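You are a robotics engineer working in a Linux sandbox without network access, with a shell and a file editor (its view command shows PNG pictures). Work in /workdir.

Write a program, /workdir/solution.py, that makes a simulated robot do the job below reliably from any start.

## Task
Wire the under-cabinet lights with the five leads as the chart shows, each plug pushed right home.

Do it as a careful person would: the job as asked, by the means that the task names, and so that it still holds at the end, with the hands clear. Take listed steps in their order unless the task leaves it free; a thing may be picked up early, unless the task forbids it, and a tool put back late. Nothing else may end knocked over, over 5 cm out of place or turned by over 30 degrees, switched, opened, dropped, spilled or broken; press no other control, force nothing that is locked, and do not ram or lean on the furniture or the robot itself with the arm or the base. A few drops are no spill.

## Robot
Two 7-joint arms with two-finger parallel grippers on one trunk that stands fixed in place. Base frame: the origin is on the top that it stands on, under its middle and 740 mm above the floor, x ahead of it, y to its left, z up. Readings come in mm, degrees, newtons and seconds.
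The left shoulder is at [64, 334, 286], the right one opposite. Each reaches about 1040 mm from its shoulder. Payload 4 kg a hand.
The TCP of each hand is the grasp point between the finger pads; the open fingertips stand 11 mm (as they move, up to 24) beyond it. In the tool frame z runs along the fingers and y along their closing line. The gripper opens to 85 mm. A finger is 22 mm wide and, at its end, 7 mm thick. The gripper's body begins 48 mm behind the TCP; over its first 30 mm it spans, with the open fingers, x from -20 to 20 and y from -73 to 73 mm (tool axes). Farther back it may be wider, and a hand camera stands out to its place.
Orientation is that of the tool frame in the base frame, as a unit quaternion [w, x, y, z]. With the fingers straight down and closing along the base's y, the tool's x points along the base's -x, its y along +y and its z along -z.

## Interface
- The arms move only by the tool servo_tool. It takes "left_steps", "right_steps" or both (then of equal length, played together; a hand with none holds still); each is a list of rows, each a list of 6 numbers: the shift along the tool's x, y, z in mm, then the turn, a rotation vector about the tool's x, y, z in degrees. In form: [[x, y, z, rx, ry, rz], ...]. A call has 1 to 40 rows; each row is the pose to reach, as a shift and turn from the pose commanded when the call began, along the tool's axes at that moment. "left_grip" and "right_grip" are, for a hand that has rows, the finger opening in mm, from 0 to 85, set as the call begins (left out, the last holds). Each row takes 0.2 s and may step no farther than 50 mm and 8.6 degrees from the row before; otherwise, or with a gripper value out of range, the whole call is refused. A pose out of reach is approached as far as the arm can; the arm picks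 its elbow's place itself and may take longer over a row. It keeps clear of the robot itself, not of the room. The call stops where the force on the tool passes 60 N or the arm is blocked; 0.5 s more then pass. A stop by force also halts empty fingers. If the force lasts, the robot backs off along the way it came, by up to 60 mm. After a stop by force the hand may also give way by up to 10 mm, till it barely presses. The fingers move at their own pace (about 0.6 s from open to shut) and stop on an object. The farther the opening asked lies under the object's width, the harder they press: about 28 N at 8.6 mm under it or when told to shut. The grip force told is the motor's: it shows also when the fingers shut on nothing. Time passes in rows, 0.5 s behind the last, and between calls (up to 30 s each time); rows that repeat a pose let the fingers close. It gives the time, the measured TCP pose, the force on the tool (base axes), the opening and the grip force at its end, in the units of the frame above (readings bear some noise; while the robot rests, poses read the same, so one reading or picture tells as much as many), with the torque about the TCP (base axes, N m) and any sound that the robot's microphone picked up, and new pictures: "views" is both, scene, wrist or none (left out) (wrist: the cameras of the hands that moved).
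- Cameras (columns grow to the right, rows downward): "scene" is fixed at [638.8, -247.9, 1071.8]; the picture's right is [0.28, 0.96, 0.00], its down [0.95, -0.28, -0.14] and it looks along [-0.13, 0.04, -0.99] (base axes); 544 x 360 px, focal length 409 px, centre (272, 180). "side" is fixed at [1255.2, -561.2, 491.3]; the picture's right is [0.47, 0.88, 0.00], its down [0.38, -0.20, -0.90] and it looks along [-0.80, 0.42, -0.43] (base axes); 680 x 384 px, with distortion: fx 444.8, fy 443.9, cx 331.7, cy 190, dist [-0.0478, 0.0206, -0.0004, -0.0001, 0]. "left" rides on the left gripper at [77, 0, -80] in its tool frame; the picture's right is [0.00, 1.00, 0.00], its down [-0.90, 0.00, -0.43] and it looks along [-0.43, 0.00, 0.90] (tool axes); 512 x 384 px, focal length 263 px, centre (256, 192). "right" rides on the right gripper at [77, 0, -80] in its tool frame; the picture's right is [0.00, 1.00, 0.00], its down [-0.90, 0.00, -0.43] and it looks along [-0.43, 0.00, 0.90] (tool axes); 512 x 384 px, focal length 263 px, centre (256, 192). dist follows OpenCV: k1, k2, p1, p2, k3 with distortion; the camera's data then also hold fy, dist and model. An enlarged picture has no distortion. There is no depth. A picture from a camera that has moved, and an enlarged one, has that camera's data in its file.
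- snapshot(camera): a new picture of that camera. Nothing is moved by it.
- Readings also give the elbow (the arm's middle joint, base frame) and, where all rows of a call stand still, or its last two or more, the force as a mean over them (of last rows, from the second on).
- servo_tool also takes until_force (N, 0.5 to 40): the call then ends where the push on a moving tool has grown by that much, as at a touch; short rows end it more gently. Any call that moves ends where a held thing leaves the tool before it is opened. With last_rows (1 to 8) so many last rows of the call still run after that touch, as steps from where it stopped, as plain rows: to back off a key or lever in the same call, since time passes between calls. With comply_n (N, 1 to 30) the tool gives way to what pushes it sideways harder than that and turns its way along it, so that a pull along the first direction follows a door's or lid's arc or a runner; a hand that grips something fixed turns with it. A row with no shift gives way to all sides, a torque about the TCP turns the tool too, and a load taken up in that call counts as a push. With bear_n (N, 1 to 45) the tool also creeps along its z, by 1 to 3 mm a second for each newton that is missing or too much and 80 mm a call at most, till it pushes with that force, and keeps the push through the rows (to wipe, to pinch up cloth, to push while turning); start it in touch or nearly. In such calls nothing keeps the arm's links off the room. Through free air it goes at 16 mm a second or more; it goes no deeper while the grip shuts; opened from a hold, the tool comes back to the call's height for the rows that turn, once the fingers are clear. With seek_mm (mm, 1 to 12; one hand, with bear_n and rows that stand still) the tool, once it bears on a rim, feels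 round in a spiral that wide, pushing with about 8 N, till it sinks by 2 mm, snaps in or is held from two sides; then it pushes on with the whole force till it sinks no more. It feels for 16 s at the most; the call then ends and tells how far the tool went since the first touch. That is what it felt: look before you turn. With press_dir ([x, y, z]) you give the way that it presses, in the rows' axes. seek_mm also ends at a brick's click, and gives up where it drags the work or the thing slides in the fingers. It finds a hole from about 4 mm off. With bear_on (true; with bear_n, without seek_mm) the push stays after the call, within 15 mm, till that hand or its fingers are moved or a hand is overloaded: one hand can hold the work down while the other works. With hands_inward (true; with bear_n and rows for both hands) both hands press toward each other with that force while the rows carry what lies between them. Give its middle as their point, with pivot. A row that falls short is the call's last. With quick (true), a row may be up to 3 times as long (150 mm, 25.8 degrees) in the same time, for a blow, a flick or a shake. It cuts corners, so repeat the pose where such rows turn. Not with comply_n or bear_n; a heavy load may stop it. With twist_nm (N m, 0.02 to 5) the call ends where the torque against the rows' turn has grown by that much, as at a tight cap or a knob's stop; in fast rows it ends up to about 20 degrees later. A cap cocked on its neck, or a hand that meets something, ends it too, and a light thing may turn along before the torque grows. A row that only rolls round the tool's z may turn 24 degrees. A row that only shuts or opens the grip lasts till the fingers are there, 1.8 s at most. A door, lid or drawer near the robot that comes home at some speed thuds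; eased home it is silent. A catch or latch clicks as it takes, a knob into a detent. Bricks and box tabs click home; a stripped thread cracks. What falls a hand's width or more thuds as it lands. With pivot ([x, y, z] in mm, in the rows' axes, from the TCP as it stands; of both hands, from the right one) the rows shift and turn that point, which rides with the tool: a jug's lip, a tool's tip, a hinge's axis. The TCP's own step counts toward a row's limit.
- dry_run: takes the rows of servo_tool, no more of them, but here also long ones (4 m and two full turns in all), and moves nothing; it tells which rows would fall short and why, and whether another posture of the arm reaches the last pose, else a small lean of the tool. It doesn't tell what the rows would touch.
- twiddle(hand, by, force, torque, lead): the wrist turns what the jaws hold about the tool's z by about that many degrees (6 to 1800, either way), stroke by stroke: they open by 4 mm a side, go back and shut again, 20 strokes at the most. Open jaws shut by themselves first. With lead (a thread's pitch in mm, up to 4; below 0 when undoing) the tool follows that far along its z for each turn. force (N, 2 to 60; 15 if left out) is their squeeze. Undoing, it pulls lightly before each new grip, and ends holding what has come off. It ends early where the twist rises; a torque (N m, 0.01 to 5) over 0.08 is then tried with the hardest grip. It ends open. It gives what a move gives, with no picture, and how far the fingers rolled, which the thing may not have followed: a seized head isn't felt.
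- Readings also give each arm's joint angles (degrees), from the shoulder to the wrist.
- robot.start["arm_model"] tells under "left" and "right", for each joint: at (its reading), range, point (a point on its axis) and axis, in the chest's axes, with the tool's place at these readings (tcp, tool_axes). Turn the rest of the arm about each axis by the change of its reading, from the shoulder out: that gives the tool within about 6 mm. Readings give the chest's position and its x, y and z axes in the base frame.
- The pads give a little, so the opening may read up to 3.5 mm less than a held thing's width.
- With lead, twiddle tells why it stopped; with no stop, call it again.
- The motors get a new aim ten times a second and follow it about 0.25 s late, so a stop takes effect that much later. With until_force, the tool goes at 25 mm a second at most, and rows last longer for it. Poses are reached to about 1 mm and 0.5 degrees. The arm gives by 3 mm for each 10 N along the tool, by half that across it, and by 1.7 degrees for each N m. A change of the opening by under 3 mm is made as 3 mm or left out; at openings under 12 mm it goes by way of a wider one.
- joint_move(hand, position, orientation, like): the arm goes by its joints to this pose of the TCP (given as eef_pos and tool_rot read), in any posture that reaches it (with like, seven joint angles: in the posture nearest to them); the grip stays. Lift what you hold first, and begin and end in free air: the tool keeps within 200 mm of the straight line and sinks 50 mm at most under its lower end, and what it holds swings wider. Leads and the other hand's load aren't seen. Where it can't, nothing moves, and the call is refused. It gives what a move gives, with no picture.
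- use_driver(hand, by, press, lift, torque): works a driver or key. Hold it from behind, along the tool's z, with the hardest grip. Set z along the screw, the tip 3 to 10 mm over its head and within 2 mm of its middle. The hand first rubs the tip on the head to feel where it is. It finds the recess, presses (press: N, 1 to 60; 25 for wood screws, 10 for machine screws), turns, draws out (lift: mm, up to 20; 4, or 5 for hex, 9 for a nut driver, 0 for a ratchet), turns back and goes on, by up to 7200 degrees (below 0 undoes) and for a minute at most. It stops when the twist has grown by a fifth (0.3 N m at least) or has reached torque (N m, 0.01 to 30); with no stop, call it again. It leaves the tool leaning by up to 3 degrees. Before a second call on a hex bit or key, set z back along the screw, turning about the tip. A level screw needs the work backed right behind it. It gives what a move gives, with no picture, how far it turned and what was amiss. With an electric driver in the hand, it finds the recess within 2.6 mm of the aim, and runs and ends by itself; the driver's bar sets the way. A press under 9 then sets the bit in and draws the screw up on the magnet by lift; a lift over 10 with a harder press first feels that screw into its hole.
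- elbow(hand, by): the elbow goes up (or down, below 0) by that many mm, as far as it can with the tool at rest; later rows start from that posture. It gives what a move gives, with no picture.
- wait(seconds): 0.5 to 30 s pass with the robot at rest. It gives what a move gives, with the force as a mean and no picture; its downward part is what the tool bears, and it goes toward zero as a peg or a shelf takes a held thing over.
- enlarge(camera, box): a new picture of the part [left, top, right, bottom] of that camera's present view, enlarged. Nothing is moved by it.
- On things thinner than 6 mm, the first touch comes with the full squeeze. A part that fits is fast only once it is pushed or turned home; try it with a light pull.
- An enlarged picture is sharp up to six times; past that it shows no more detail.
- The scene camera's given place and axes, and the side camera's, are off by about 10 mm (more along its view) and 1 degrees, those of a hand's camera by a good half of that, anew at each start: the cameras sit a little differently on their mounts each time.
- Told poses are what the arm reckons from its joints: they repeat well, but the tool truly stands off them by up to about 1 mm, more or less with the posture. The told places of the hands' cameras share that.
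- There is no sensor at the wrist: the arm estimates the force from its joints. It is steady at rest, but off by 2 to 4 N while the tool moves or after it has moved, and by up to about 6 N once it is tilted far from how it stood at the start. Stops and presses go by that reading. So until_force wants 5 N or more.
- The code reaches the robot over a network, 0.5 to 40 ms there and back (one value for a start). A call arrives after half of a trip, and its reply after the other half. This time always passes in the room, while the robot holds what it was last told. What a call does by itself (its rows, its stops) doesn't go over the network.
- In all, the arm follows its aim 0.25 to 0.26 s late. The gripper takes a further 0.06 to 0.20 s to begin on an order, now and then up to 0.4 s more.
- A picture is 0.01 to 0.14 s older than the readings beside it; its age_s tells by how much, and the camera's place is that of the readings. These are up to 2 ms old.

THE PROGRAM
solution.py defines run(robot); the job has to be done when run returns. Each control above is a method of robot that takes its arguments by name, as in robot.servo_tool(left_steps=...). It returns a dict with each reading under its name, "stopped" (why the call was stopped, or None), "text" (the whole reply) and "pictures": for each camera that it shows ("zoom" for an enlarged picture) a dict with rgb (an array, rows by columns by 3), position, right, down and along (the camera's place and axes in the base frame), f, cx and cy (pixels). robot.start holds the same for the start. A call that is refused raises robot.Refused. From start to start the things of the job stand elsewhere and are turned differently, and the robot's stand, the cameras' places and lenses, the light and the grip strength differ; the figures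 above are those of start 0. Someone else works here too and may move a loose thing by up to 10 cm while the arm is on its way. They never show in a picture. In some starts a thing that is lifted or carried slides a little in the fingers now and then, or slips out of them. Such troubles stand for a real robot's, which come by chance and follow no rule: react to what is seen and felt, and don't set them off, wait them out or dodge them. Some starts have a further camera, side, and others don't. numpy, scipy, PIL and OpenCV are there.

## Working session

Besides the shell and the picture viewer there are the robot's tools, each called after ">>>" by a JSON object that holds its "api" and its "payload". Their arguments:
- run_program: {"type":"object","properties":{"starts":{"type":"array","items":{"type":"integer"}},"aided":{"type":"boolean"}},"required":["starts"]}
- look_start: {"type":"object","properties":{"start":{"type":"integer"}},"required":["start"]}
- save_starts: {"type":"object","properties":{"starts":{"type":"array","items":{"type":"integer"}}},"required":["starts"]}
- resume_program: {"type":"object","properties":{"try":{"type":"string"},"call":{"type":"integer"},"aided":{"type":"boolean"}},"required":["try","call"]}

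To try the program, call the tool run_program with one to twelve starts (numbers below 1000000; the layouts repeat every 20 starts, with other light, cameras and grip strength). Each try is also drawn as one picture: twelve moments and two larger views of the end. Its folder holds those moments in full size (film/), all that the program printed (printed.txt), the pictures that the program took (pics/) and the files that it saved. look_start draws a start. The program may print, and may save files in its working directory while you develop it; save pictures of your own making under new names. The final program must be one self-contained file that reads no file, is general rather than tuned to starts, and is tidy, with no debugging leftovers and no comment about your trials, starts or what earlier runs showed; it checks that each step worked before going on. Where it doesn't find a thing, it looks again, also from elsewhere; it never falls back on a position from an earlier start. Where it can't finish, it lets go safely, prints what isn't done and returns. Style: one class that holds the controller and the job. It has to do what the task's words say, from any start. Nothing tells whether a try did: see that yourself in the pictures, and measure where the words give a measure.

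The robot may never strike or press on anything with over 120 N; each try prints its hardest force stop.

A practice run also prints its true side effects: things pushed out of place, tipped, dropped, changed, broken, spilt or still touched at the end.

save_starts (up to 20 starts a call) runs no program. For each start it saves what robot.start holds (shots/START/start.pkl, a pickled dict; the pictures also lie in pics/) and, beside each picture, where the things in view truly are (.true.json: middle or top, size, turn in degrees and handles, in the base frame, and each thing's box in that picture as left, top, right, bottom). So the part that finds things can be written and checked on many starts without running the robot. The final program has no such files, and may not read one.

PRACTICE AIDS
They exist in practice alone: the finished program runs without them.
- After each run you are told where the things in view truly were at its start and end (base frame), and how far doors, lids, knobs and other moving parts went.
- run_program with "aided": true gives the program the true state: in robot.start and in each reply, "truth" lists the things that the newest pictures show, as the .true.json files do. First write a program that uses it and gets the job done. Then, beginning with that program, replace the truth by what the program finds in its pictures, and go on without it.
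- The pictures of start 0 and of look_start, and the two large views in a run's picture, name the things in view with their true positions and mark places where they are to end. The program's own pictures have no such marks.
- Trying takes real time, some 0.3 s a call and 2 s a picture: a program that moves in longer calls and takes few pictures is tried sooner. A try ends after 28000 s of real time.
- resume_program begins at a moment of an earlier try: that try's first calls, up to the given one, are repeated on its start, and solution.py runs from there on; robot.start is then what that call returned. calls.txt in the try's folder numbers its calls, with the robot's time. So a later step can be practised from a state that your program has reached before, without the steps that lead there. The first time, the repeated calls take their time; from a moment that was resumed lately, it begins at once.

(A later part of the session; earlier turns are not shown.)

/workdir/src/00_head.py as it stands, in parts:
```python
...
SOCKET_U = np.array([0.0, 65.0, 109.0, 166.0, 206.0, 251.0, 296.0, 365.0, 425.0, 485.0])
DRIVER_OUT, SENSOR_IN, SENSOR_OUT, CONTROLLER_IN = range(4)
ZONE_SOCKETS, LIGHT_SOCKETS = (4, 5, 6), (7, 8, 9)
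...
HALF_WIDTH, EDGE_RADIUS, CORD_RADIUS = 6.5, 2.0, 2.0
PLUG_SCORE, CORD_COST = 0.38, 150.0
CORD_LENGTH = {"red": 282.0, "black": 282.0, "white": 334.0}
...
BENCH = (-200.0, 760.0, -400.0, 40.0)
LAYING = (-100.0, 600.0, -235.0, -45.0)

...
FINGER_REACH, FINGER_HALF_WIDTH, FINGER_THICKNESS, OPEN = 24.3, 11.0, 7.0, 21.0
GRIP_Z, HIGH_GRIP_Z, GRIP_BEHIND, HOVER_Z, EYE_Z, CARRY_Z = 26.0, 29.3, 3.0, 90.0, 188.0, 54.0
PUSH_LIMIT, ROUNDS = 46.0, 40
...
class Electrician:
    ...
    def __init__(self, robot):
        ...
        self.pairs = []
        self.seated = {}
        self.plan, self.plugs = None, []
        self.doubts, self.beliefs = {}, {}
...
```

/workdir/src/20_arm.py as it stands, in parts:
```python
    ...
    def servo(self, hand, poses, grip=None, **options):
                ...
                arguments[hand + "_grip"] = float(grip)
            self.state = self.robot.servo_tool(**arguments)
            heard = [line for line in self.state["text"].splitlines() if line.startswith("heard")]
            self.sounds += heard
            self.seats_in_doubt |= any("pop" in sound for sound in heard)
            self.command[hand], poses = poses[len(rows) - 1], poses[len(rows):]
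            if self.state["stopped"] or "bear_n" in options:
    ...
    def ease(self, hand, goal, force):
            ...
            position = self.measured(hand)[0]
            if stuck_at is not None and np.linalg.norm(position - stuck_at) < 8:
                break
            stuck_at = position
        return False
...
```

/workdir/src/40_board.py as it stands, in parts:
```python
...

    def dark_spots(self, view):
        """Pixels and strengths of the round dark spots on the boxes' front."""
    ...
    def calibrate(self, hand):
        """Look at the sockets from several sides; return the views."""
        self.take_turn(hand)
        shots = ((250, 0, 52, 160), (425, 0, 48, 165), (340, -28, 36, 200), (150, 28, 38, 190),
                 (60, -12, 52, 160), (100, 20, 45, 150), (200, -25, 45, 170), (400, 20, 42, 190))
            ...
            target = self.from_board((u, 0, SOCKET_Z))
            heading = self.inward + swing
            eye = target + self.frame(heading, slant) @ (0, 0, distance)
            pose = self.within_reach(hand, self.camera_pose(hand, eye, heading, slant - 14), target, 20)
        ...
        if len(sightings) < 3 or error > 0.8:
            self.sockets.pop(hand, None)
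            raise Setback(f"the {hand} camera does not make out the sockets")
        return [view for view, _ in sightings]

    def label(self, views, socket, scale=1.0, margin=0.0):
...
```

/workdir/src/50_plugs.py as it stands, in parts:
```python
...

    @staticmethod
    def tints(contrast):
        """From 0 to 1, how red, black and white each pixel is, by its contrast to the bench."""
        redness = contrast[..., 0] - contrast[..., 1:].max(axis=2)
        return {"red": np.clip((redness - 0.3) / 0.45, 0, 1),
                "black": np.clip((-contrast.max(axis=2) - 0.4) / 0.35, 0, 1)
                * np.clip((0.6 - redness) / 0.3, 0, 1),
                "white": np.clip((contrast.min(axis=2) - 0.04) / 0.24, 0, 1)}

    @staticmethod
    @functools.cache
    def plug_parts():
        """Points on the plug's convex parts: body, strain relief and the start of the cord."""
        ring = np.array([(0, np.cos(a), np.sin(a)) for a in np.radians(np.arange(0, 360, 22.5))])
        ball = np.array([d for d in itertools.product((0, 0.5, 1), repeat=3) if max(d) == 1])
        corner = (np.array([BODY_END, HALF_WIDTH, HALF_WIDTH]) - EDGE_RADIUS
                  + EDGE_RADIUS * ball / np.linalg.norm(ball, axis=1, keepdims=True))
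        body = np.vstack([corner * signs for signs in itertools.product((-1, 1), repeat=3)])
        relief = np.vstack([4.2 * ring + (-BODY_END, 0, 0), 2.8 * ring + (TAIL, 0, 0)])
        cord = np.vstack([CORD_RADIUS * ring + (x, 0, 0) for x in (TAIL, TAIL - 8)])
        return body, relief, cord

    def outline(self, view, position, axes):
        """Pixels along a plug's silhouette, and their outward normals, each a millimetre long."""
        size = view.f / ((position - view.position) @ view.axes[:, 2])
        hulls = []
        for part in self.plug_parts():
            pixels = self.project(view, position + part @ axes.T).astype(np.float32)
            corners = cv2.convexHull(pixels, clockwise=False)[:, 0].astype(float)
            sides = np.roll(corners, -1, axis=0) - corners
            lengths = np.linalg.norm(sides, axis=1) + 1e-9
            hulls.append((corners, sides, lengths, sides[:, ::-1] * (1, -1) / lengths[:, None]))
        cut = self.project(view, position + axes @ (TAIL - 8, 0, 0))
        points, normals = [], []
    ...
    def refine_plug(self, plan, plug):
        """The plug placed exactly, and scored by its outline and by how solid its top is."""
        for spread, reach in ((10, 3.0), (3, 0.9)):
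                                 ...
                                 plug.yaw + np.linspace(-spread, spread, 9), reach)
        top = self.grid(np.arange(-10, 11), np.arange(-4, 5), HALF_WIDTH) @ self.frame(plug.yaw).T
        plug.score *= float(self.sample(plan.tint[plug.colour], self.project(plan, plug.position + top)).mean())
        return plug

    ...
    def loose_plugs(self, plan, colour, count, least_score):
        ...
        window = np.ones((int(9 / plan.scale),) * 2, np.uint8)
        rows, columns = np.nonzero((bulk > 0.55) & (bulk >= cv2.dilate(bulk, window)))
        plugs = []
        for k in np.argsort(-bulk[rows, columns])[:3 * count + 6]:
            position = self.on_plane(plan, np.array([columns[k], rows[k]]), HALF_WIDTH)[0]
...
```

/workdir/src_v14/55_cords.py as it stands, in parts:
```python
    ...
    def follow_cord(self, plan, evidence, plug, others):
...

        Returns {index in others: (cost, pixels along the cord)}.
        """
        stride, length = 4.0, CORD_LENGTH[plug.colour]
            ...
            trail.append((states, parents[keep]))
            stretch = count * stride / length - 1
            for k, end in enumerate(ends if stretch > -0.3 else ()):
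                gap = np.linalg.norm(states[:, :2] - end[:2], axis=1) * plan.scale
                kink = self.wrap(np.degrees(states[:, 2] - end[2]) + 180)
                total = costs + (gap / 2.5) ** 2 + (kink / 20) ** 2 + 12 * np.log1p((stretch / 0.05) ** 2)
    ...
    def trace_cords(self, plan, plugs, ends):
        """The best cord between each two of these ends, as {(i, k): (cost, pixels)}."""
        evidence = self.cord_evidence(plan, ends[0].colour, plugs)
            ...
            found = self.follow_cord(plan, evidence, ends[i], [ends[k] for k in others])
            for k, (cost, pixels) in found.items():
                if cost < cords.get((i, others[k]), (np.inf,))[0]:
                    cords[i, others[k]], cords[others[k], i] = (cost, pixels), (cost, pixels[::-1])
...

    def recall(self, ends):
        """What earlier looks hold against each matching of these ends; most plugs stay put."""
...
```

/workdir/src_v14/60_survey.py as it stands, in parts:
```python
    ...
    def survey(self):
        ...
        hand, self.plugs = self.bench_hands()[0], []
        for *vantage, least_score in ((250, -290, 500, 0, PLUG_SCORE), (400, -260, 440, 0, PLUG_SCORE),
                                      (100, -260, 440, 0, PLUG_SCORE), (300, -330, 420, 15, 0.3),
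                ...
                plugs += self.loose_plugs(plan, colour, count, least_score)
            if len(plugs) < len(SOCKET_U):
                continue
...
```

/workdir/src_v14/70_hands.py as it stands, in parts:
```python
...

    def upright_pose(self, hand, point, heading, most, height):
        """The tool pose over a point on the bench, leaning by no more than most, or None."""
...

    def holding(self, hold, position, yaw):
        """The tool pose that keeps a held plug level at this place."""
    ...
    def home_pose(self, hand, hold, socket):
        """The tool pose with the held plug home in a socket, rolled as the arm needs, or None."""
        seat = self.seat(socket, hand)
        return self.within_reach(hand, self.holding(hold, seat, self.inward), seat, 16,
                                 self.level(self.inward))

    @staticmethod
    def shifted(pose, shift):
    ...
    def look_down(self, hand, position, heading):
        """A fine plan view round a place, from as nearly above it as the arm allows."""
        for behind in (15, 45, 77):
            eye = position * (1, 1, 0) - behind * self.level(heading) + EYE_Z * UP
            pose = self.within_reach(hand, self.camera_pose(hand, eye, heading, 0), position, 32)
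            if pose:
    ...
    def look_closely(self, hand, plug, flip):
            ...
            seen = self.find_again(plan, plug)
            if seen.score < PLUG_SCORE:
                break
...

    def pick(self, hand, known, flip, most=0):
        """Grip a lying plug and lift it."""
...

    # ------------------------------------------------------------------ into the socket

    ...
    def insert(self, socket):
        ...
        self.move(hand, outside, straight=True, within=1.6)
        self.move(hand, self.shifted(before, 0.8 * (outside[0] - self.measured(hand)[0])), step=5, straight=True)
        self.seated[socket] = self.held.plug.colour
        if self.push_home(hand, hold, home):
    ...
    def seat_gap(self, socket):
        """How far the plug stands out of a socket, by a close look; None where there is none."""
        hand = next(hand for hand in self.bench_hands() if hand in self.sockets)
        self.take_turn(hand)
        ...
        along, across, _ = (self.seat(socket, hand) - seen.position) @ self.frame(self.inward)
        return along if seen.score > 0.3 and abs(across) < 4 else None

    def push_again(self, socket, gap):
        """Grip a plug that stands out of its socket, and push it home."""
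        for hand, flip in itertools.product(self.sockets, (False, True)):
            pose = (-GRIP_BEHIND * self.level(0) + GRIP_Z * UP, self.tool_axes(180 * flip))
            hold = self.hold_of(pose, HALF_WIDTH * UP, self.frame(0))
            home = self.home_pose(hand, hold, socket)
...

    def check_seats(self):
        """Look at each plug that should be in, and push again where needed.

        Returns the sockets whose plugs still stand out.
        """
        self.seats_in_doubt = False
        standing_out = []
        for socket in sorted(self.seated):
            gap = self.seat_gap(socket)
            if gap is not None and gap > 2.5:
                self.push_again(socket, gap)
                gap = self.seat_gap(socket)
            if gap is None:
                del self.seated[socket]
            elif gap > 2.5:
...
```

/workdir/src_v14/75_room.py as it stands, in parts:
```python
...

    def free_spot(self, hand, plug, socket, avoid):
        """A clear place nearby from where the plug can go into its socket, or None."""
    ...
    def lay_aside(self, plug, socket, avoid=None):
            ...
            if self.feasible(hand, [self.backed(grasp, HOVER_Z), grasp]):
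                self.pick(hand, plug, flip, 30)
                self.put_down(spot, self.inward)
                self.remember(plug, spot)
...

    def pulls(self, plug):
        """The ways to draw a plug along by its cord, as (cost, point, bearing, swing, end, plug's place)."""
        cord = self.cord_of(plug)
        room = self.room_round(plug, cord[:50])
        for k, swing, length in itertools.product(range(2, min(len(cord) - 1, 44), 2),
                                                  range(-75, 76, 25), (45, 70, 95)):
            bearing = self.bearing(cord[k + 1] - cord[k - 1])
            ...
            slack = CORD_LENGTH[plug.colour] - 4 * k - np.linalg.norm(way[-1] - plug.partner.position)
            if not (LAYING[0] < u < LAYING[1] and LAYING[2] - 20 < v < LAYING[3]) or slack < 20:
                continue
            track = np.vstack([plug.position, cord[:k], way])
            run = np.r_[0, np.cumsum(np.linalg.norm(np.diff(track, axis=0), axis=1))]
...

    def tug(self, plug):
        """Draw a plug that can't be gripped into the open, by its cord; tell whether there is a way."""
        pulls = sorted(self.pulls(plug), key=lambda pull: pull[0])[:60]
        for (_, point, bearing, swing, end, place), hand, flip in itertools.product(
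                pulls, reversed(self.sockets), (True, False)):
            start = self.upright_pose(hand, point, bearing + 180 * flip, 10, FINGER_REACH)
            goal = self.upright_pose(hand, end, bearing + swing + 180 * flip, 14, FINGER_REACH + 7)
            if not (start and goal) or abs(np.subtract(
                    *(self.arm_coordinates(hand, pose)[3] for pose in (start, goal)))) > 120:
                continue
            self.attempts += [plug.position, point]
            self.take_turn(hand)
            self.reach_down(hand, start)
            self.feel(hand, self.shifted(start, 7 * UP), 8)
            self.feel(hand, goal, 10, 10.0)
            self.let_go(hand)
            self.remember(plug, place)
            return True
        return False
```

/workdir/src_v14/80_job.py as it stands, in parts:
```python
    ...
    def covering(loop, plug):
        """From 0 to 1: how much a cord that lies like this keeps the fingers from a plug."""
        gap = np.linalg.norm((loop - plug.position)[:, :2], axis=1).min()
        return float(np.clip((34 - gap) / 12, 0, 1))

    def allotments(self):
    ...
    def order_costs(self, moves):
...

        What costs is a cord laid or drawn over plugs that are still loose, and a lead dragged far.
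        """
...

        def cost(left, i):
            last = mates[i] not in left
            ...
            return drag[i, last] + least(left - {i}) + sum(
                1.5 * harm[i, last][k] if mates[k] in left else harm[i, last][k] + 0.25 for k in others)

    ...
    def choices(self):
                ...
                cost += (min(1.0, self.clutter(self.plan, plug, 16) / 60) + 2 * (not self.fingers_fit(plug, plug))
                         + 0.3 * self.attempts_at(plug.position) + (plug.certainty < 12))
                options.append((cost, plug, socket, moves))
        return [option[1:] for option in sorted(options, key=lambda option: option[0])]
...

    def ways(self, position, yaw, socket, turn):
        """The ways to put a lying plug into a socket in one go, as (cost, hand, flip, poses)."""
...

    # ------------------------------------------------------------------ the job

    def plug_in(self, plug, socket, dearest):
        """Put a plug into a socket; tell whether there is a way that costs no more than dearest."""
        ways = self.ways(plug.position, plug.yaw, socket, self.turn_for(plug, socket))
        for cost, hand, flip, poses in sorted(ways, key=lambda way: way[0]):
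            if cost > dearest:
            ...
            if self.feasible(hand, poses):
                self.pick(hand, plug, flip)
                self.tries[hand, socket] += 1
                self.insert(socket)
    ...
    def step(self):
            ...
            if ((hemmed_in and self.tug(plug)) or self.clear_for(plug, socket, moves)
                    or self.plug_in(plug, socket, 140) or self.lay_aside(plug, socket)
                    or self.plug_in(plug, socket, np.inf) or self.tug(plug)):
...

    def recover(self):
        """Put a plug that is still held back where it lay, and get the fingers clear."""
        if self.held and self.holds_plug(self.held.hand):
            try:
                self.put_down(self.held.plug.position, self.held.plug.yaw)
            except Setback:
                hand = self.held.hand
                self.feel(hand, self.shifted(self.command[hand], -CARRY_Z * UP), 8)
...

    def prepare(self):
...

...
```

View /workdir/v/a.png

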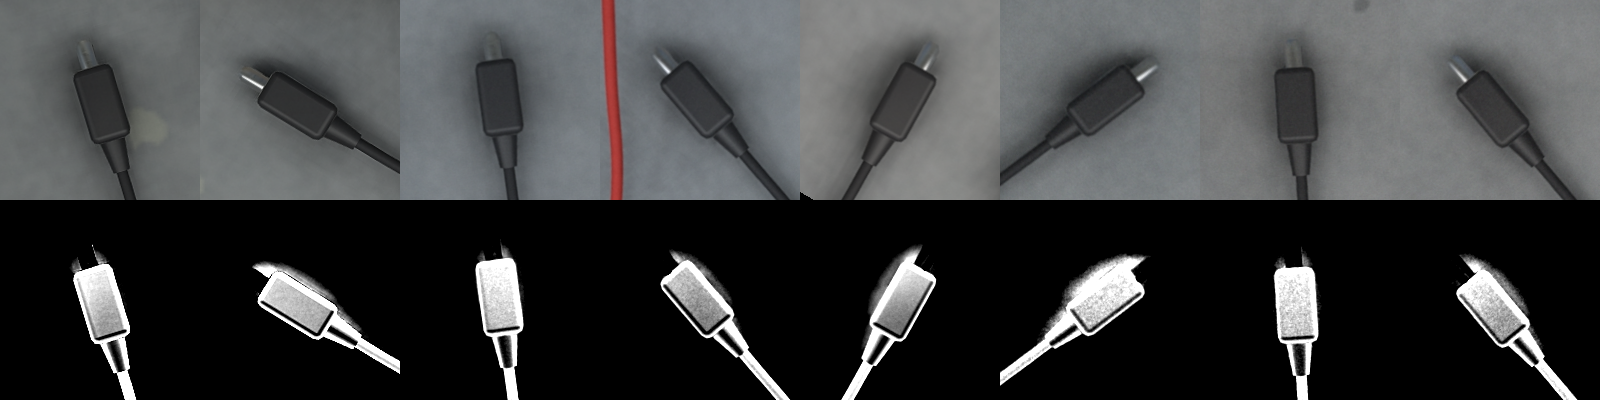

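```bash
cd /workdir && python3 - <<'E'
def sub(f,a,b,n=1):
    s=open(f).read(); assert s.count(a)>=1,(f,a); open(f,'w').write(s.replace(a,b,n))
f='src/50_plugs.py'
sub(f,'''        """The plug placed exactly, and scored by its outline and by how solid its top is."""''',
'''        """The plug placed exactly. A white one must be solid, too: crossing cords have its outline."""''')
sub(f,'''        top = self.grid(np.arange(-10, 11), np.arange(-4, 5), HALF_WIDTH) @ self.frame(plug.yaw).T
        plug.score *= float(self.sample(plan.tint[plug.colour], self.project(plan, plug.position + top)).mean())
''','''        if plug.colour == "white":
            top = self.grid(np.arange(-10, 11), np.arange(-4, 5), HALF_WIDTH) @ self.frame(plug.yaw).T
            plug.score *= float(self.sample(plan.tint["white"], self.project(plan, plug.position + top)).mean())
''')
sub(f,'(bulk > 0.55)','(bulk > 0.45)')
sub(f,'[:3 * count + 6]','[:3 * count + 8]')

f='src/00_head.py'
sub(f,'PLUG_SCORE, CORD_COST = 0.38, 150.0','PLUG_SCORE, CLOSE_SCORE, CORD_COST = 0.34, 0.44, 150.0')
sub(f,'LAYING = (-100.0, 600.0, -235.0, -45.0)','LAYING = (-100.0, 600.0, -200.0, -70.0)')
sub(f,'GRIP_Z, HIGH_GRIP_Z, GRIP_BEHIND, HOVER_Z, EYE_Z, CARRY_Z = 26.0, 29.3, 3.0, 90.0, 188.0, 54.0',
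      'GRIP_Z, GRIP_BEHIND, HOVER_Z, EYE_Z, CARRY_Z = 28.6, 3.0, 90.0, 188.0, 54.0')
sub(f,'        self.seated = {}\n','        self.seated, self.seen_home = {}, set()\n')

f='src/20_arm.py'
sub(f,'''            if stuck_at is not None and np.linalg.norm(position - stuck_at) < 8:
                break
''','''            stuck = stuck_at is not None and np.linalg.norm(position - stuck_at) < 8
            if stuck or (self.held and not self.holds_plug(hand)):
                break
''')
sub(f,'''            self.state = self.robot.servo_tool(**arguments)
''','''            try:
                self.state = self.robot.servo_tool(**arguments)
            except self.robot.Refused as refusal:
                raise Setback(f"the {hand} arm refuses to move ({refusal})") from refusal
''')

f='src/40_board.py'
sub(f,'''        """Look at the sockets from several sides; return the views."""
        self.take_turn(hand)
''','''        """Look at the sockets from several sides; return the views, or none if it has failed."""
        self.take_turn(hand)
        afresh = 9 * self.tries["calibrating", hand] * (-1) ** self.tries["calibrating", hand]
        self.tries["calibrating", hand] += 1
''')
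sub(f,'heading = self.inward + swing\n','heading = self.inward + swing + afresh\n')
sub(f,'''            self.sockets.pop(hand, None)
            raise Setback(f"the {hand} camera does not make out the sockets")
''','''            self.sockets.pop(hand, None)
            self.mount[hand] = np.zeros(6)
            return []
''')
sub(f,'''    def dark_spots(self''','''    def ready_hands(self):
        return [hand for hand in self.bench_hands() if hand in self.sockets]

    def dark_spots(self''')

f='src/55_cords.py'
sub(f,'''        Returns {index in others: (cost, pixels along the cord)}.
''','''        Returns {index in others: (cost, pixels along the cord)}, and under None the best cord
        that may end anywhere.
''')
sub(f,'''            stretch = count * stride / length - 1
''','''            stretch = count * stride / length - 1
            if stretch <= 0:
                best[None] = (costs.min(), count, costs.argmin())
''')
sub(f,'''        """The best cord between each two of these ends, as {(i, k): (cost, pixels)}."""''',
'''        """The best cord from each end to each other one, or to None, as {(i, k): (cost, pixels)}."""''')
sub(f,'''            for k, (cost, pixels) in found.items():
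''','''            cords[i, None] = found.pop(None)
            for k, (cost, pixels) in found.items():
''')
sub(f,'''    def recall(self, ends):''','''    def hidden_plugs(self, plan, plugs, colour):
        """The plug, if any, that doesn't show but must end a cord that leads to no other plug."""
        ends = [plug for plug in plugs if plug.colour == colour]
        cords = self.trace_cords(plan, plugs, ends) if ends else {}
        lonely = {i: min(cords.get((i, k), (CORD_COST,))[0] for k in range(len(ends))) - cost
                  for (i, end), (cost, _) in cords.items() if end is None}
        if not lonely or max(lonely.values()) < 25:
            return []
        before, tail = self.on_plane(plan, cords[max(lonely, key=lonely.get), None][1][[-4, -1]], HALF_WIDTH)
        yaw = self.bearing(tail - before)
        guess = SimpleNamespace(colour=colour, position=tail - TAIL * self.level(yaw), yaw=yaw,
                                score=0.0, socket=None)
        seen = self.refine_plug(plan, self.fit_plug(plan, colour, guess.position, yaw + np.arange(-36, 37, 12),
                                                    15.0, (1.2, 2.4)))
        apart = all(np.linalg.norm(seen.position - end.position) > 11 for end in ends)
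        return [seen if seen.score > 0.2 and apart else guess]

    def recall(self, ends):''')

f='src/60_survey.py'
s=open(f).read(); a=s.index('        for *vantage, least_score'); b=s.index('            if len(plugs) < len(SOCKET_U)')
s=s[:a]+'''        vantages = ((250, -290, 500, 0), (400, -260, 440, 0), (100, -260, 440, 0), (300, -330, 420, 15),
                    (250, -230, 500, 0))
        for look, (vantage, leniency) in enumerate(zip(vantages, (1, 1, 1, 0.8, 0.5))):
            plan = self.plan_view(self.survey_views(hand, *vantage), BENCH, 1.0)
            plugs, missing = [self.seated_plug(socket) for socket in self.seated], []
            for colour in CORD_LENGTH:
                count = sum(socket not in self.seated for socket in self.sockets_for(colour))
                found = self.loose_plugs(plan, colour, count, leniency * PLUG_SCORE)
                plugs += found
                missing += [colour] * (count - len(found))
            for colour in missing if look >= 2 else ():
                plugs += self.hidden_plugs(plan, plugs, colour)
'''+s[b:]
open(f,'w').write(s)

f='src/70_hands.py'
s=open(f).read()
def part(s,start,end,new):
    a=s.index(start); b=s.index(end,a); return s[:a]+new+s[b:]
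s=part(s,'    def upright_pose','    def holding','''    @staticmethod
    @functools.cache
    def leans(most):
        """Rolls and pitches of a hand, the most upright first and those over the pin last."""
        leans = [lean for lean in itertools.product(range(-45, 46, 3), repeat=2) if np.hypot(*lean) <= most]
        return sorted(leans, key=lambda lean: (lean[1] < 0, np.hypot(*lean)))

    def upright_pose(self, hand, point, yaw, flip, most, height):
        """The most upright tool pose that straddles a thing lying along yaw, or None."""
        for roll, pitch in self.leans(most):
            axes = self.frame(yaw, 0, roll) @ self.frame(0, pitch) @ self.tool_axes(180 * flip)
            sag = np.abs(axes[2, :2]) @ (FINGER_HALF_WIDTH - 2, OPEN / 2 + FINGER_THICKNESS - 2)
            behind = max(height, FINGER_REACH + sag + 2 * (sag > 0)) - HALF_WIDTH
            pose = self.backed((point * (1, 1, 0) + HALF_WIDTH * UP, axes), behind)
            if self.reachable(hand, pose):
                return pose
        return None

    def grasp_pose(self, hand, position, yaw, flip, most):
        """The tool pose that takes a lying plug, from behind or flipped, or None."""
        return self.upright_pose(hand, position - GRIP_BEHIND * self.level(yaw), yaw, flip, most, GRIP_Z)

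    def hold_of(self, pose, position, yaw):
        """A lying plug's pose in the tool frame, once the fingers have shut and set it square."""
        ahead = pose[1].T @ self.level(yaw) * (1, 0, 1)
        ahead /= np.linalg.norm(ahead)
        side = np.array([0.0, -np.sign(ahead[0]), 0.0])
        roll = abs(pose[1][2, 1])
        height = EDGE_RADIUS + (HALF_WIDTH - EDGE_RADIUS) * (roll + np.sqrt(1 - roll ** 2))
        middle = pose[1].T @ (position * (1, 1, 0) + height * UP - pose[0])
        return middle * (1, 0, 1), np.column_stack([ahead, side, np.cross(ahead, side)])

''')
s=s.replace('''        seat = self.seat(socket, hand)
        return self.within_reach(hand, self.holding(hold, seat, self.inward), seat, 16,
                                 self.level(self.inward))
''','''        seat = self.seat(socket, hand)
        over_the_board = hold[1][2, 0] < -0.04
        return None if over_the_board else self.within_reach(
            hand, self.holding(hold, seat, self.inward), seat, 16, self.level(self.inward))
''')
s=s.replace('''        for behind in (15, 45, 77):
''','''        for most, behind in itertools.product((32, 50), (15, 45, 77)):
''').replace('heading, 0), position, 32)','heading, 0), position, most)')
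s=s.replace('if seen.score < PLUG_SCORE:','if seen.score < CLOSE_SCORE:')
s=part(s,'    def pick(self','    # ------------------------------------------------------------------ into','''    def pick(self, hand, known, flip, most):
        """Grip a lying plug, press it flat on the bench and lift it."""
        insist = self.attempts_at(known.position) > 3
        self.attempts.append(known.position)
        plug, plan = self.look_closely(hand, known, flip)
        if not self.fingers_fit(plug, known) or (self.clutter(plan, plug, 14) > 20 and not insist):
            self.attempts.append(known.position)
            raise Setback(f"something lies too close to the {plug.colour} plug")
        pose = self.grasp_pose(hand, plug.position, plug.yaw, flip, most + 6)
        if pose is None:
            raise Setback(f"the {plug.colour} plug is out of reach")
        self.reach_down(hand, pose)
        if self.holds_plug(hand):
            self.feel(hand, self.shifted(pose, -10 * UP), 14, 2.0)
        if not self.holds_plug(hand):
            raise Setback(f"the fingers shut on {self.opening(hand):.0f} mm, not on a plug")
        self.held = SimpleNamespace(hand=hand, flip=flip, plug=known,
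                                    hold=self.hold_of(self.measured(hand), plug.position, plug.yaw),
                                    force=6.0 + 3.0 * min(self.attempts_at(known.position) - 1, 3))
        lifted = self.shifted(pose, UP * (CARRY_Z - HALF_WIDTH))
        too_near = self.to_board(plug.position)[1] + 45
        self.carry(lifted)
        if too_near > 0:
            self.carry(self.shifted(lifted, -too_near * self.level(self.inward)))

    def carry(self, goal):
        """Take the held plug straight to a pose, unless something holds it back."""
        arrived = self.ease(self.held.hand, goal, self.held.force)
        if not self.holds_plug(self.held.hand):
            raise Setback("the plug has slipped out of the fingers")
        if not arrived:
            raise Setback("something holds the plug back")

    def let_go(self, hand):
        """Open the fingers where they are and draw them out upward, round any cord that catches."""
        self.held = None
        self.grip(hand, OPEN)
        start = self.command[hand]
        low, high = (self.backed(start, (start[0][2] - height) / start[1][2, 2])
                     for height in (52, max(HOVER_Z, start[0][2] + 45)))
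        if self.ease(hand, high, 7):
            return
        for bearing in self.inward + np.array([180, 90, 270, 0]):
            aside = 22 * self.level(bearing)
            self.ease(hand, low, 7)
            self.ease(hand, self.shifted(low, aside), 7)
            if self.ease(hand, self.shifted(high, aside), 10):
                return
        raise Setback(f"a cord has caught on the {hand} hand")

    def put_down(self, position, yaw):
        """Lay the held plug on the bench."""
        hand = self.held.hand
        level = self.holding(self.held.hold, position + UP * 0.5, yaw)
        pose = self.within_reach(hand, level, position, 24, self.level(yaw)) or level
        self.carry(self.shifted(pose, UP * (CARRY_Z - HALF_WIDTH)))
        self.feel(hand, pose, 8)
        self.let_go(hand)

''')
s=s.replace('''        self.move(hand, self.shifted(before, 0.8 * (outside[0] - self.measured(hand)[0])), step=5, straight=True)
''','''        if self.feel(hand, self.shifted(before, 0.8 * (outside[0] - self.measured(hand)[0])), 7):
            self.move(hand, self.shifted(self.command[hand], -4 * inward), step=5, straight=True)
''')
s=s.replace('hand = next(hand for hand in self.bench_hands() if hand in self.sockets)','hand = self.ready_hands()[0]')
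s=s.replace('seen.score > 0.3 and abs(across) < 4','seen.score > PLUG_SCORE and abs(across) < 4')
s=s.replace('itertools.product(self.sockets, (False, True))','itertools.product(self.ready_hands(), (False, True))')
s=s.replace('hold = self.hold_of(pose, HALF_WIDTH * UP, self.frame(0))','hold = self.hold_of(pose, HALF_WIDTH * UP, 0)')
s=s[:s.index('    def check_seats')]+'''    def check_seats(self):
        """Look at each plug that should be in, and push again where needed."""
        self.seen_home = set()
        for socket in sorted(self.seated):
            gap = self.seat_gap(socket)
            if gap is not None and gap > 2.5:
                self.push_again(socket, gap)
                gap = self.seat_gap(socket)
            if gap is None:
                del self.seated[socket]
            elif gap <= 2.5:
                self.seen_home.add(socket)
        self.seats_in_doubt = False
'''
open(f,'w').write(s)

f='src/75_room.py'
s=open(f).read()
s=part(s,'    def free_spot','    def pulls','''    def free_spot(self, hand, flip, plug, near, avoid=None):
        """A clear place for a plug near a point, on its own side of its partner; or None."""
        spots = self.from_board(self.grid(np.arange(*LAYING[:2], 8), np.arange(*LAYING[2:], 8), HALF_WIDTH))
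        spots = spots.reshape(-1, 3)
        room = self.room_round(plug, self.cord_of(plug)[:30], avoid)(spots)
        offsets = spots - plug.partner.position
        own_side = offsets @ self.level(self.bearing(plug.position - plug.partner.position)) > 45
        slack = np.linalg.norm(offsets, axis=1) < 0.75 * CORD_LENGTH[plug.colour]
        usable = (room > 22) & own_side & (slack | (plug.partner.socket is None))
        costs = 0.3 * np.linalg.norm(spots - near, axis=1) - 6 * np.minimum(room, 36)
        return next((spot for spot in spots[usable][np.argsort(costs[usable])]
                     if self.grasp_pose(hand, spot, self.resting_yaw(plug), flip, 6)), None)

    def resting_yaw(self, plug):
        """A yaw to lay a plug at: toward the board, but not far from how its springy cord holds it."""
        return self.inward + np.clip(self.wrap(plug.yaw - self.inward), -30, 30)

    def lay_aside(self, plug, socket, avoid=None):
        """Lay a plug where it is clear and can be taken upright; tell whether there is a way."""
        options = []
        for hand, flip in itertools.product(self.ready_hands(), (False, True)):
            grasp = self.grasp_pose(hand, plug.position, plug.yaw, flip, 42)
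            if grasp and self.tries["laying", socket] < 3:
                options.append((self.lean_of(grasp) + 3 * flip + 2 * self.ready_hands().index(hand),
                                hand, flip, grasp))
        for _, hand, flip, grasp in sorted(options, key=lambda option: option[0]):
            spot = self.free_spot(hand, flip, plug, 0.75 * plug.position + 0.25 * self.seat(socket), avoid)
            if spot is None:
                continue
            self.take_turn(hand)
            if self.feasible(hand, [self.backed(grasp, HOVER_Z), grasp]):
                self.tries["laying", socket] += 1
                self.pick(hand, plug, flip, 42)
                self.put_down(spot, self.resting_yaw(plug))
                self.remember(plug, spot)
                return True
        return False

''')
s=s.replace('''        room = self.room_round(plug, cord[:50])
''','''        room = self.room_round(plug, cord[:50])
        outmost = min(self.to_board(end.position)[1] for end in (plug, plug.partner))
''')
s=s.replace('range(-75, 76, 25)','range(-100, 101, 25)')
s=s.replace('''            if not (LAYING[0] < u < LAYING[1] and LAYING[2] - 20 < v < LAYING[3]) or slack < 20:
                continue
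''','''            toward_the_edge = self.to_board(cord[k])[1] - v
            may_fall = plug.partner.socket is None and toward_the_edge > max(0, outmost - LAYING[2])
            if may_fall or slack < 20 or not (LAYING[0] < u < LAYING[1] and LAYING[2] - 50 < v < LAYING[3]):
                continue
''')
s=s[:s.index('    def tug(self')]+'''    def tug(self, plug):
        """Draw a plug that can't be gripped into the open, by its cord; tell whether there is a way."""
        pulls = sorted(self.pulls(plug), key=lambda pull: pull[0])[:60] if self.tries["tugging"] < 14 else []
        for (_, point, bearing, swing, end, place), hand, flip in itertools.product(
                pulls, self.ready_hands(), (True, False)):
            start = self.upright_pose(hand, point, bearing, flip, 3, FINGER_REACH)
            goal = start and self.upright_pose(hand, end, bearing + swing, flip, 12, FINGER_REACH + 7)
            if not goal or abs(np.subtract(*(self.arm_coordinates(hand, pose)[3] for pose in (start, goal)))) > 140:
                continue
            self.attempts += [plug.position, point]
            self.tries["tugging"] += 1
            self.take_turn(hand)
            self.reach_down(hand, start)
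            if self.opening(hand) < 0.8:
                raise Setback("the fingers have missed the cord")
            self.feel(hand, self.shifted(start, 7 * UP), 8)
            self.feel(hand, goal, 10, 10.0)
            self.let_go(hand)
            self.remember(plug, place)
            return True
        return False
'''
open(f,'w').write(s)

f='src/80_job.py'
s=open(f).read()
s=s.replace('''        gap = np.linalg.norm((loop - plug.position)[:, :2], axis=1).min()
        return float(np.clip((34 - gap) / 12, 0, 1))
''','''        gap = np.linalg.norm((loop - plug.position)[:, :2], axis=1).min()
        return float(np.clip((31 - gap) / 12, 0, 1))
''')
s=part(s,'''        What costs is a cord''','''        def cost(left, i):''','''        What costs is a plug or cord that comes to lie over plugs that are still loose, a plug
        taken across its partner, a lead dragged far, and a lead left half done.
        """
        plugs = [plug for plug, _ in moves]
        mates = [next((k for k, other in enumerate(plugs) if other is plug.partner), None) for plug in plugs]
        places = [self.to_board(plug.position)[0] for plug in plugs]
        harm, drag = {}, {}
        for i, (plug, socket) in enumerate(moves):
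            seat, partner = self.seat(socket), self.to_board(plug.partner.position)[0]
            way = np.linalg.norm(seat - plug.position)
            crossing = np.clip(1 - np.sign(places[i] - partner) * (SOCKET_U[socket] - partner) / 50, 0, 1.5)
            towed = np.linalg.norm(seat - plug.partner.position) - 0.85 * CORD_LENGTH[plug.colour]
            drag[i, True], drag[i, False] = 0.003 * way, 0.005 * way + 1.2 * crossing + 0.004 * max(0, towed)
            body = seat + np.outer((0, TAIL / 2, TAIL), self.level(self.inward))
            overhead = [3 * self.covering(body, other) + 0.25 * ((u - places[i]) * (u - SOCKET_U[socket]) < 0)
                        for other, u in zip(plugs, places)]
            for last, end in ((True, self.seat(self.counterpart(socket))), (False, plug.partner.position)):
                loop = self.loop_of(plug.colour, seat, end)
                harm[i, last] = [(0.5 + 0.5 * last) * self.covering(loop, other) + over
                                 for other, over in zip(plugs, overhead)]

''')
s=s.replace('harm[i, last][k] + 0.25 for k','harm[i, last][k] + 0.6 for k')
s=s.replace('+ (plug.certainty < 12))','+ (plug.certainty < 12)\n                         + (plug.score < PLUG_SCORE))')
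s=part(s,'    def ways(self','    # ------------------------------------------------------------------ the job','''    def ways(self, plug, socket):
        """The ways to put a lying plug into a socket in one go, as (cost, hand, flip, poses)."""
        for hand, flip in itertools.product(self.ready_hands(), (False, True)):
            grasp = self.grasp_pose(hand, plug.position, plug.yaw, flip, 30)
            home = grasp and self.home_pose(hand, self.hold_of(grasp, plug.position, plug.yaw), socket)
            if home:
                a, b = self.arm_coordinates(hand, grasp), self.arm_coordinates(hand, home)
                coiled = abs(b[1] + b[3] - a[1] - a[3] - self.turn_for(plug, socket)) > 180
                cost = (1.5 * self.lean_of(grasp) + 2 * self.lean_of(home) + 20 * flip + 300 * coiled
                        + 15 * self.ready_hands().index(hand) + 25 * max(0, self.tries[hand, socket] - 1))
                yield cost, hand, flip, [self.backed(grasp, HOVER_Z), grasp, home]

''')
s=s.replace('''        ways = self.ways(plug.position, plug.yaw, socket, self.turn_for(plug, socket))
        for cost, hand, flip, poses in sorted(ways, key=lambda way: way[0]):''','''        for cost, hand, flip, poses in sorted(self.ways(plug, socket), key=lambda way: way[0]):''')
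s=s.replace('self.pick(hand, plug, flip)\n','self.pick(hand, plug, flip, 30)\n').replace('self.plug_in(plug, socket, 140)','self.plug_in(plug, socket, 250)')
s=s[:s.index('    def recover(self')]+'''    def recover(self):
        """Lay down a plug that is still held, and get the fingers clear."""
        held = self.held
        if held and self.holds_plug(held.hand):
            spot = self.free_spot(held.hand, held.flip, held.plug, self.measured(held.hand)[0])
            place = (held.plug.position, held.plug.yaw) if spot is None else (spot, self.resting_yaw(held.plug))
            try:
                self.put_down(*place)
                self.remember(held.plug, place[0])
            except Setback:
                self.feel(held.hand, self.shifted(self.command[held.hand], -CARRY_Z * UP), 8)
        for hand in HANDS:
            if self.measured(hand)[0][2] < HOVER_Z - 3 or (self.held and self.held.hand == hand):
                self.let_go(hand)

    def prepare(self):
        """Find the board, calibrate the hand cameras and read which socket goes with which."""
        self.find_board()
        views = []
        for hand in reversed(self.bench_hands()):
            views += self.calibrate(hand)
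        if self.bench_hands()[0] not in self.sockets:
            raise Setback("the sockets can't be made out")
        self.pairs = [("red", DRIVER_OUT, SENSOR_IN), ("black", SENSOR_OUT, CONTROLLER_IN)]
        self.pairs += [("white", *pair) for pair in self.read_names(views)]

    def advance(self):
        """Do the next thing that is needed."""
        self.recover()
        if not self.pairs:
            self.prepare()
        if self.seats_in_doubt or len(self.seated) == len(SOCKET_U):
            self.check_seats()
        if len(self.seated) < len(SOCKET_U):
            self.seen_home = set()
            self.step()

    def report(self):
        undone = [name for socket, name in enumerate(SOCKET_NAMES)
                  if socket not in (self.seen_home or self.seated)]
        if undone:
            print("Not done: no plug is home in " + ", ".join(undone) + ".")
        elif not self.seen_home:
            print("Not done: the plugs are in, but their seats could not be checked.")
        else:
            print("All five leads are in, and each plug is home.")

    def work(self):
        """Do the job, take the hands clear and say how it stands."""
        setbacks = []
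        for _ in range(ROUNDS):
            try:
                self.advance()
                setbacks = []
            except Setback as setback:
                print(f"Setback: {setback}.")
                setbacks.append(str(setback))
            if len(self.seen_home) == len(SOCKET_U) or (setbacks and setbacks.count(setbacks[-1]) > 6):
                break
        for hand in HANDS:
            with contextlib.suppress(Setback):
                self.recover()
                self.park(hand)
        self.report()
'''
open(f,'w').write(s)
sub('src/00_head.py','DRIVER_OUT, SENSOR_IN,','''SOCKET_NAMES = ("the driver's output", "the sensor's input", "the sensor's output", "the controller's input",
                "the first zone", "the second zone", "the third zone",
                "the first light", "the second light", "the third light")
DRIVER_OUT, SENSOR_IN,''')
E
cat > dev/x_final.py <<'E'


def run(robot):
    Electrician(robot).work()
E
dev/build.sh x_job && python3 dev/t_plan.py
```

```text
20 r-49>65 r-100>0 b111>109 b157>166 w346>425 w295>206 w307>365 w261>296 w459>251 w502>485 0.2
21 b123>166 b76>109 r-14>65 r-64>0 w414>425 w363>206 w312>365 w265>296 w533>251 w581>485 0.2
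22 w342>296 w390>365 w206>425 w154>206 b65>166 b15>109 r19>65 r-28>0 w493>251 w545>485 0.1
23 w373>296 w421>365 w229>425 w177>206 w468>251 w520>485 r3>65 r-44>0 b131>109 b182>166 0.1
24 w342>365 w298>296 w211>425 w152>206 b115>166 b66>109 r-11>65 r-63>0 w493>251 w545>485 0.1
25 b94>166 b43>109 r-24>65 r-69>0 w434>425 w382>206 w320>365 w271>296 w503>251 w548>485 0.2
26 b97>166 b46>109 r-39>65 r-88>0 w225>206 w383>296 w277>425 w434>365 w531>251 w581>485 0.2
27 w294>365 w250>296 w395>206 w437>425 w502>251 w546>485 r30>65 r-18>0 b123>109 b169>166 0.1
28 b127>166 b77>109 r0>65 r-51>0 w329>365 w278>296 w419>206 w468>425 w560>251 w611>485 0.2
29 b121>166 b72>109 r-2>65 r-51>0 w296>365 w244>296 w412>206 w464>425 w508>251 w560>485 0.2
30 b128>109 b178>166 r-13>65 r-62>0 w406>425 w360>206 w306>365 w260>296 w468>251 w520>485 0.2
31 w372>296 w419>365 r36>0 r82>65 w185>425 w133>206 b143>109 b190>166 w481>251 w532>485 0.2
32 r-5>65 r-57>0 b156>166 b106>109 w381>296 w429>365 w202>206 w248>425 w571>251 w615>485 0.2
33 r-8>65 r-58>0 w332>296 w376>365 w176>425 w130>206 b148>166 b99>109 w557>251 w605>485 0.2
35 w350>296 w401>365 w245>425 w196>206 b70>166 b19>109 r10>65 r-33>0 w462>251 w510>485 0.1
36 r-17>65 r-69>0 b130>109 b181>166 w323>365 w274>296 w393>206 w435>425 w471>251 w521>485 0.2
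37 b142>166 b90>109 r3>65 r-46>0 w358>365 w308>296!306 w392>206 w444>425 w259>251 w306>485 0.2
38 r-32>65 r-83>0 b122>109 b167>166 w299>365 w247>296 w412>206 w463>425 w523>251 w575>485 0.2
39 w289>365 w247>296 w391>206 w442>425 w536>251 w588>485 b117>109 b163>166 r-17>65 r-64>0 0.2
```

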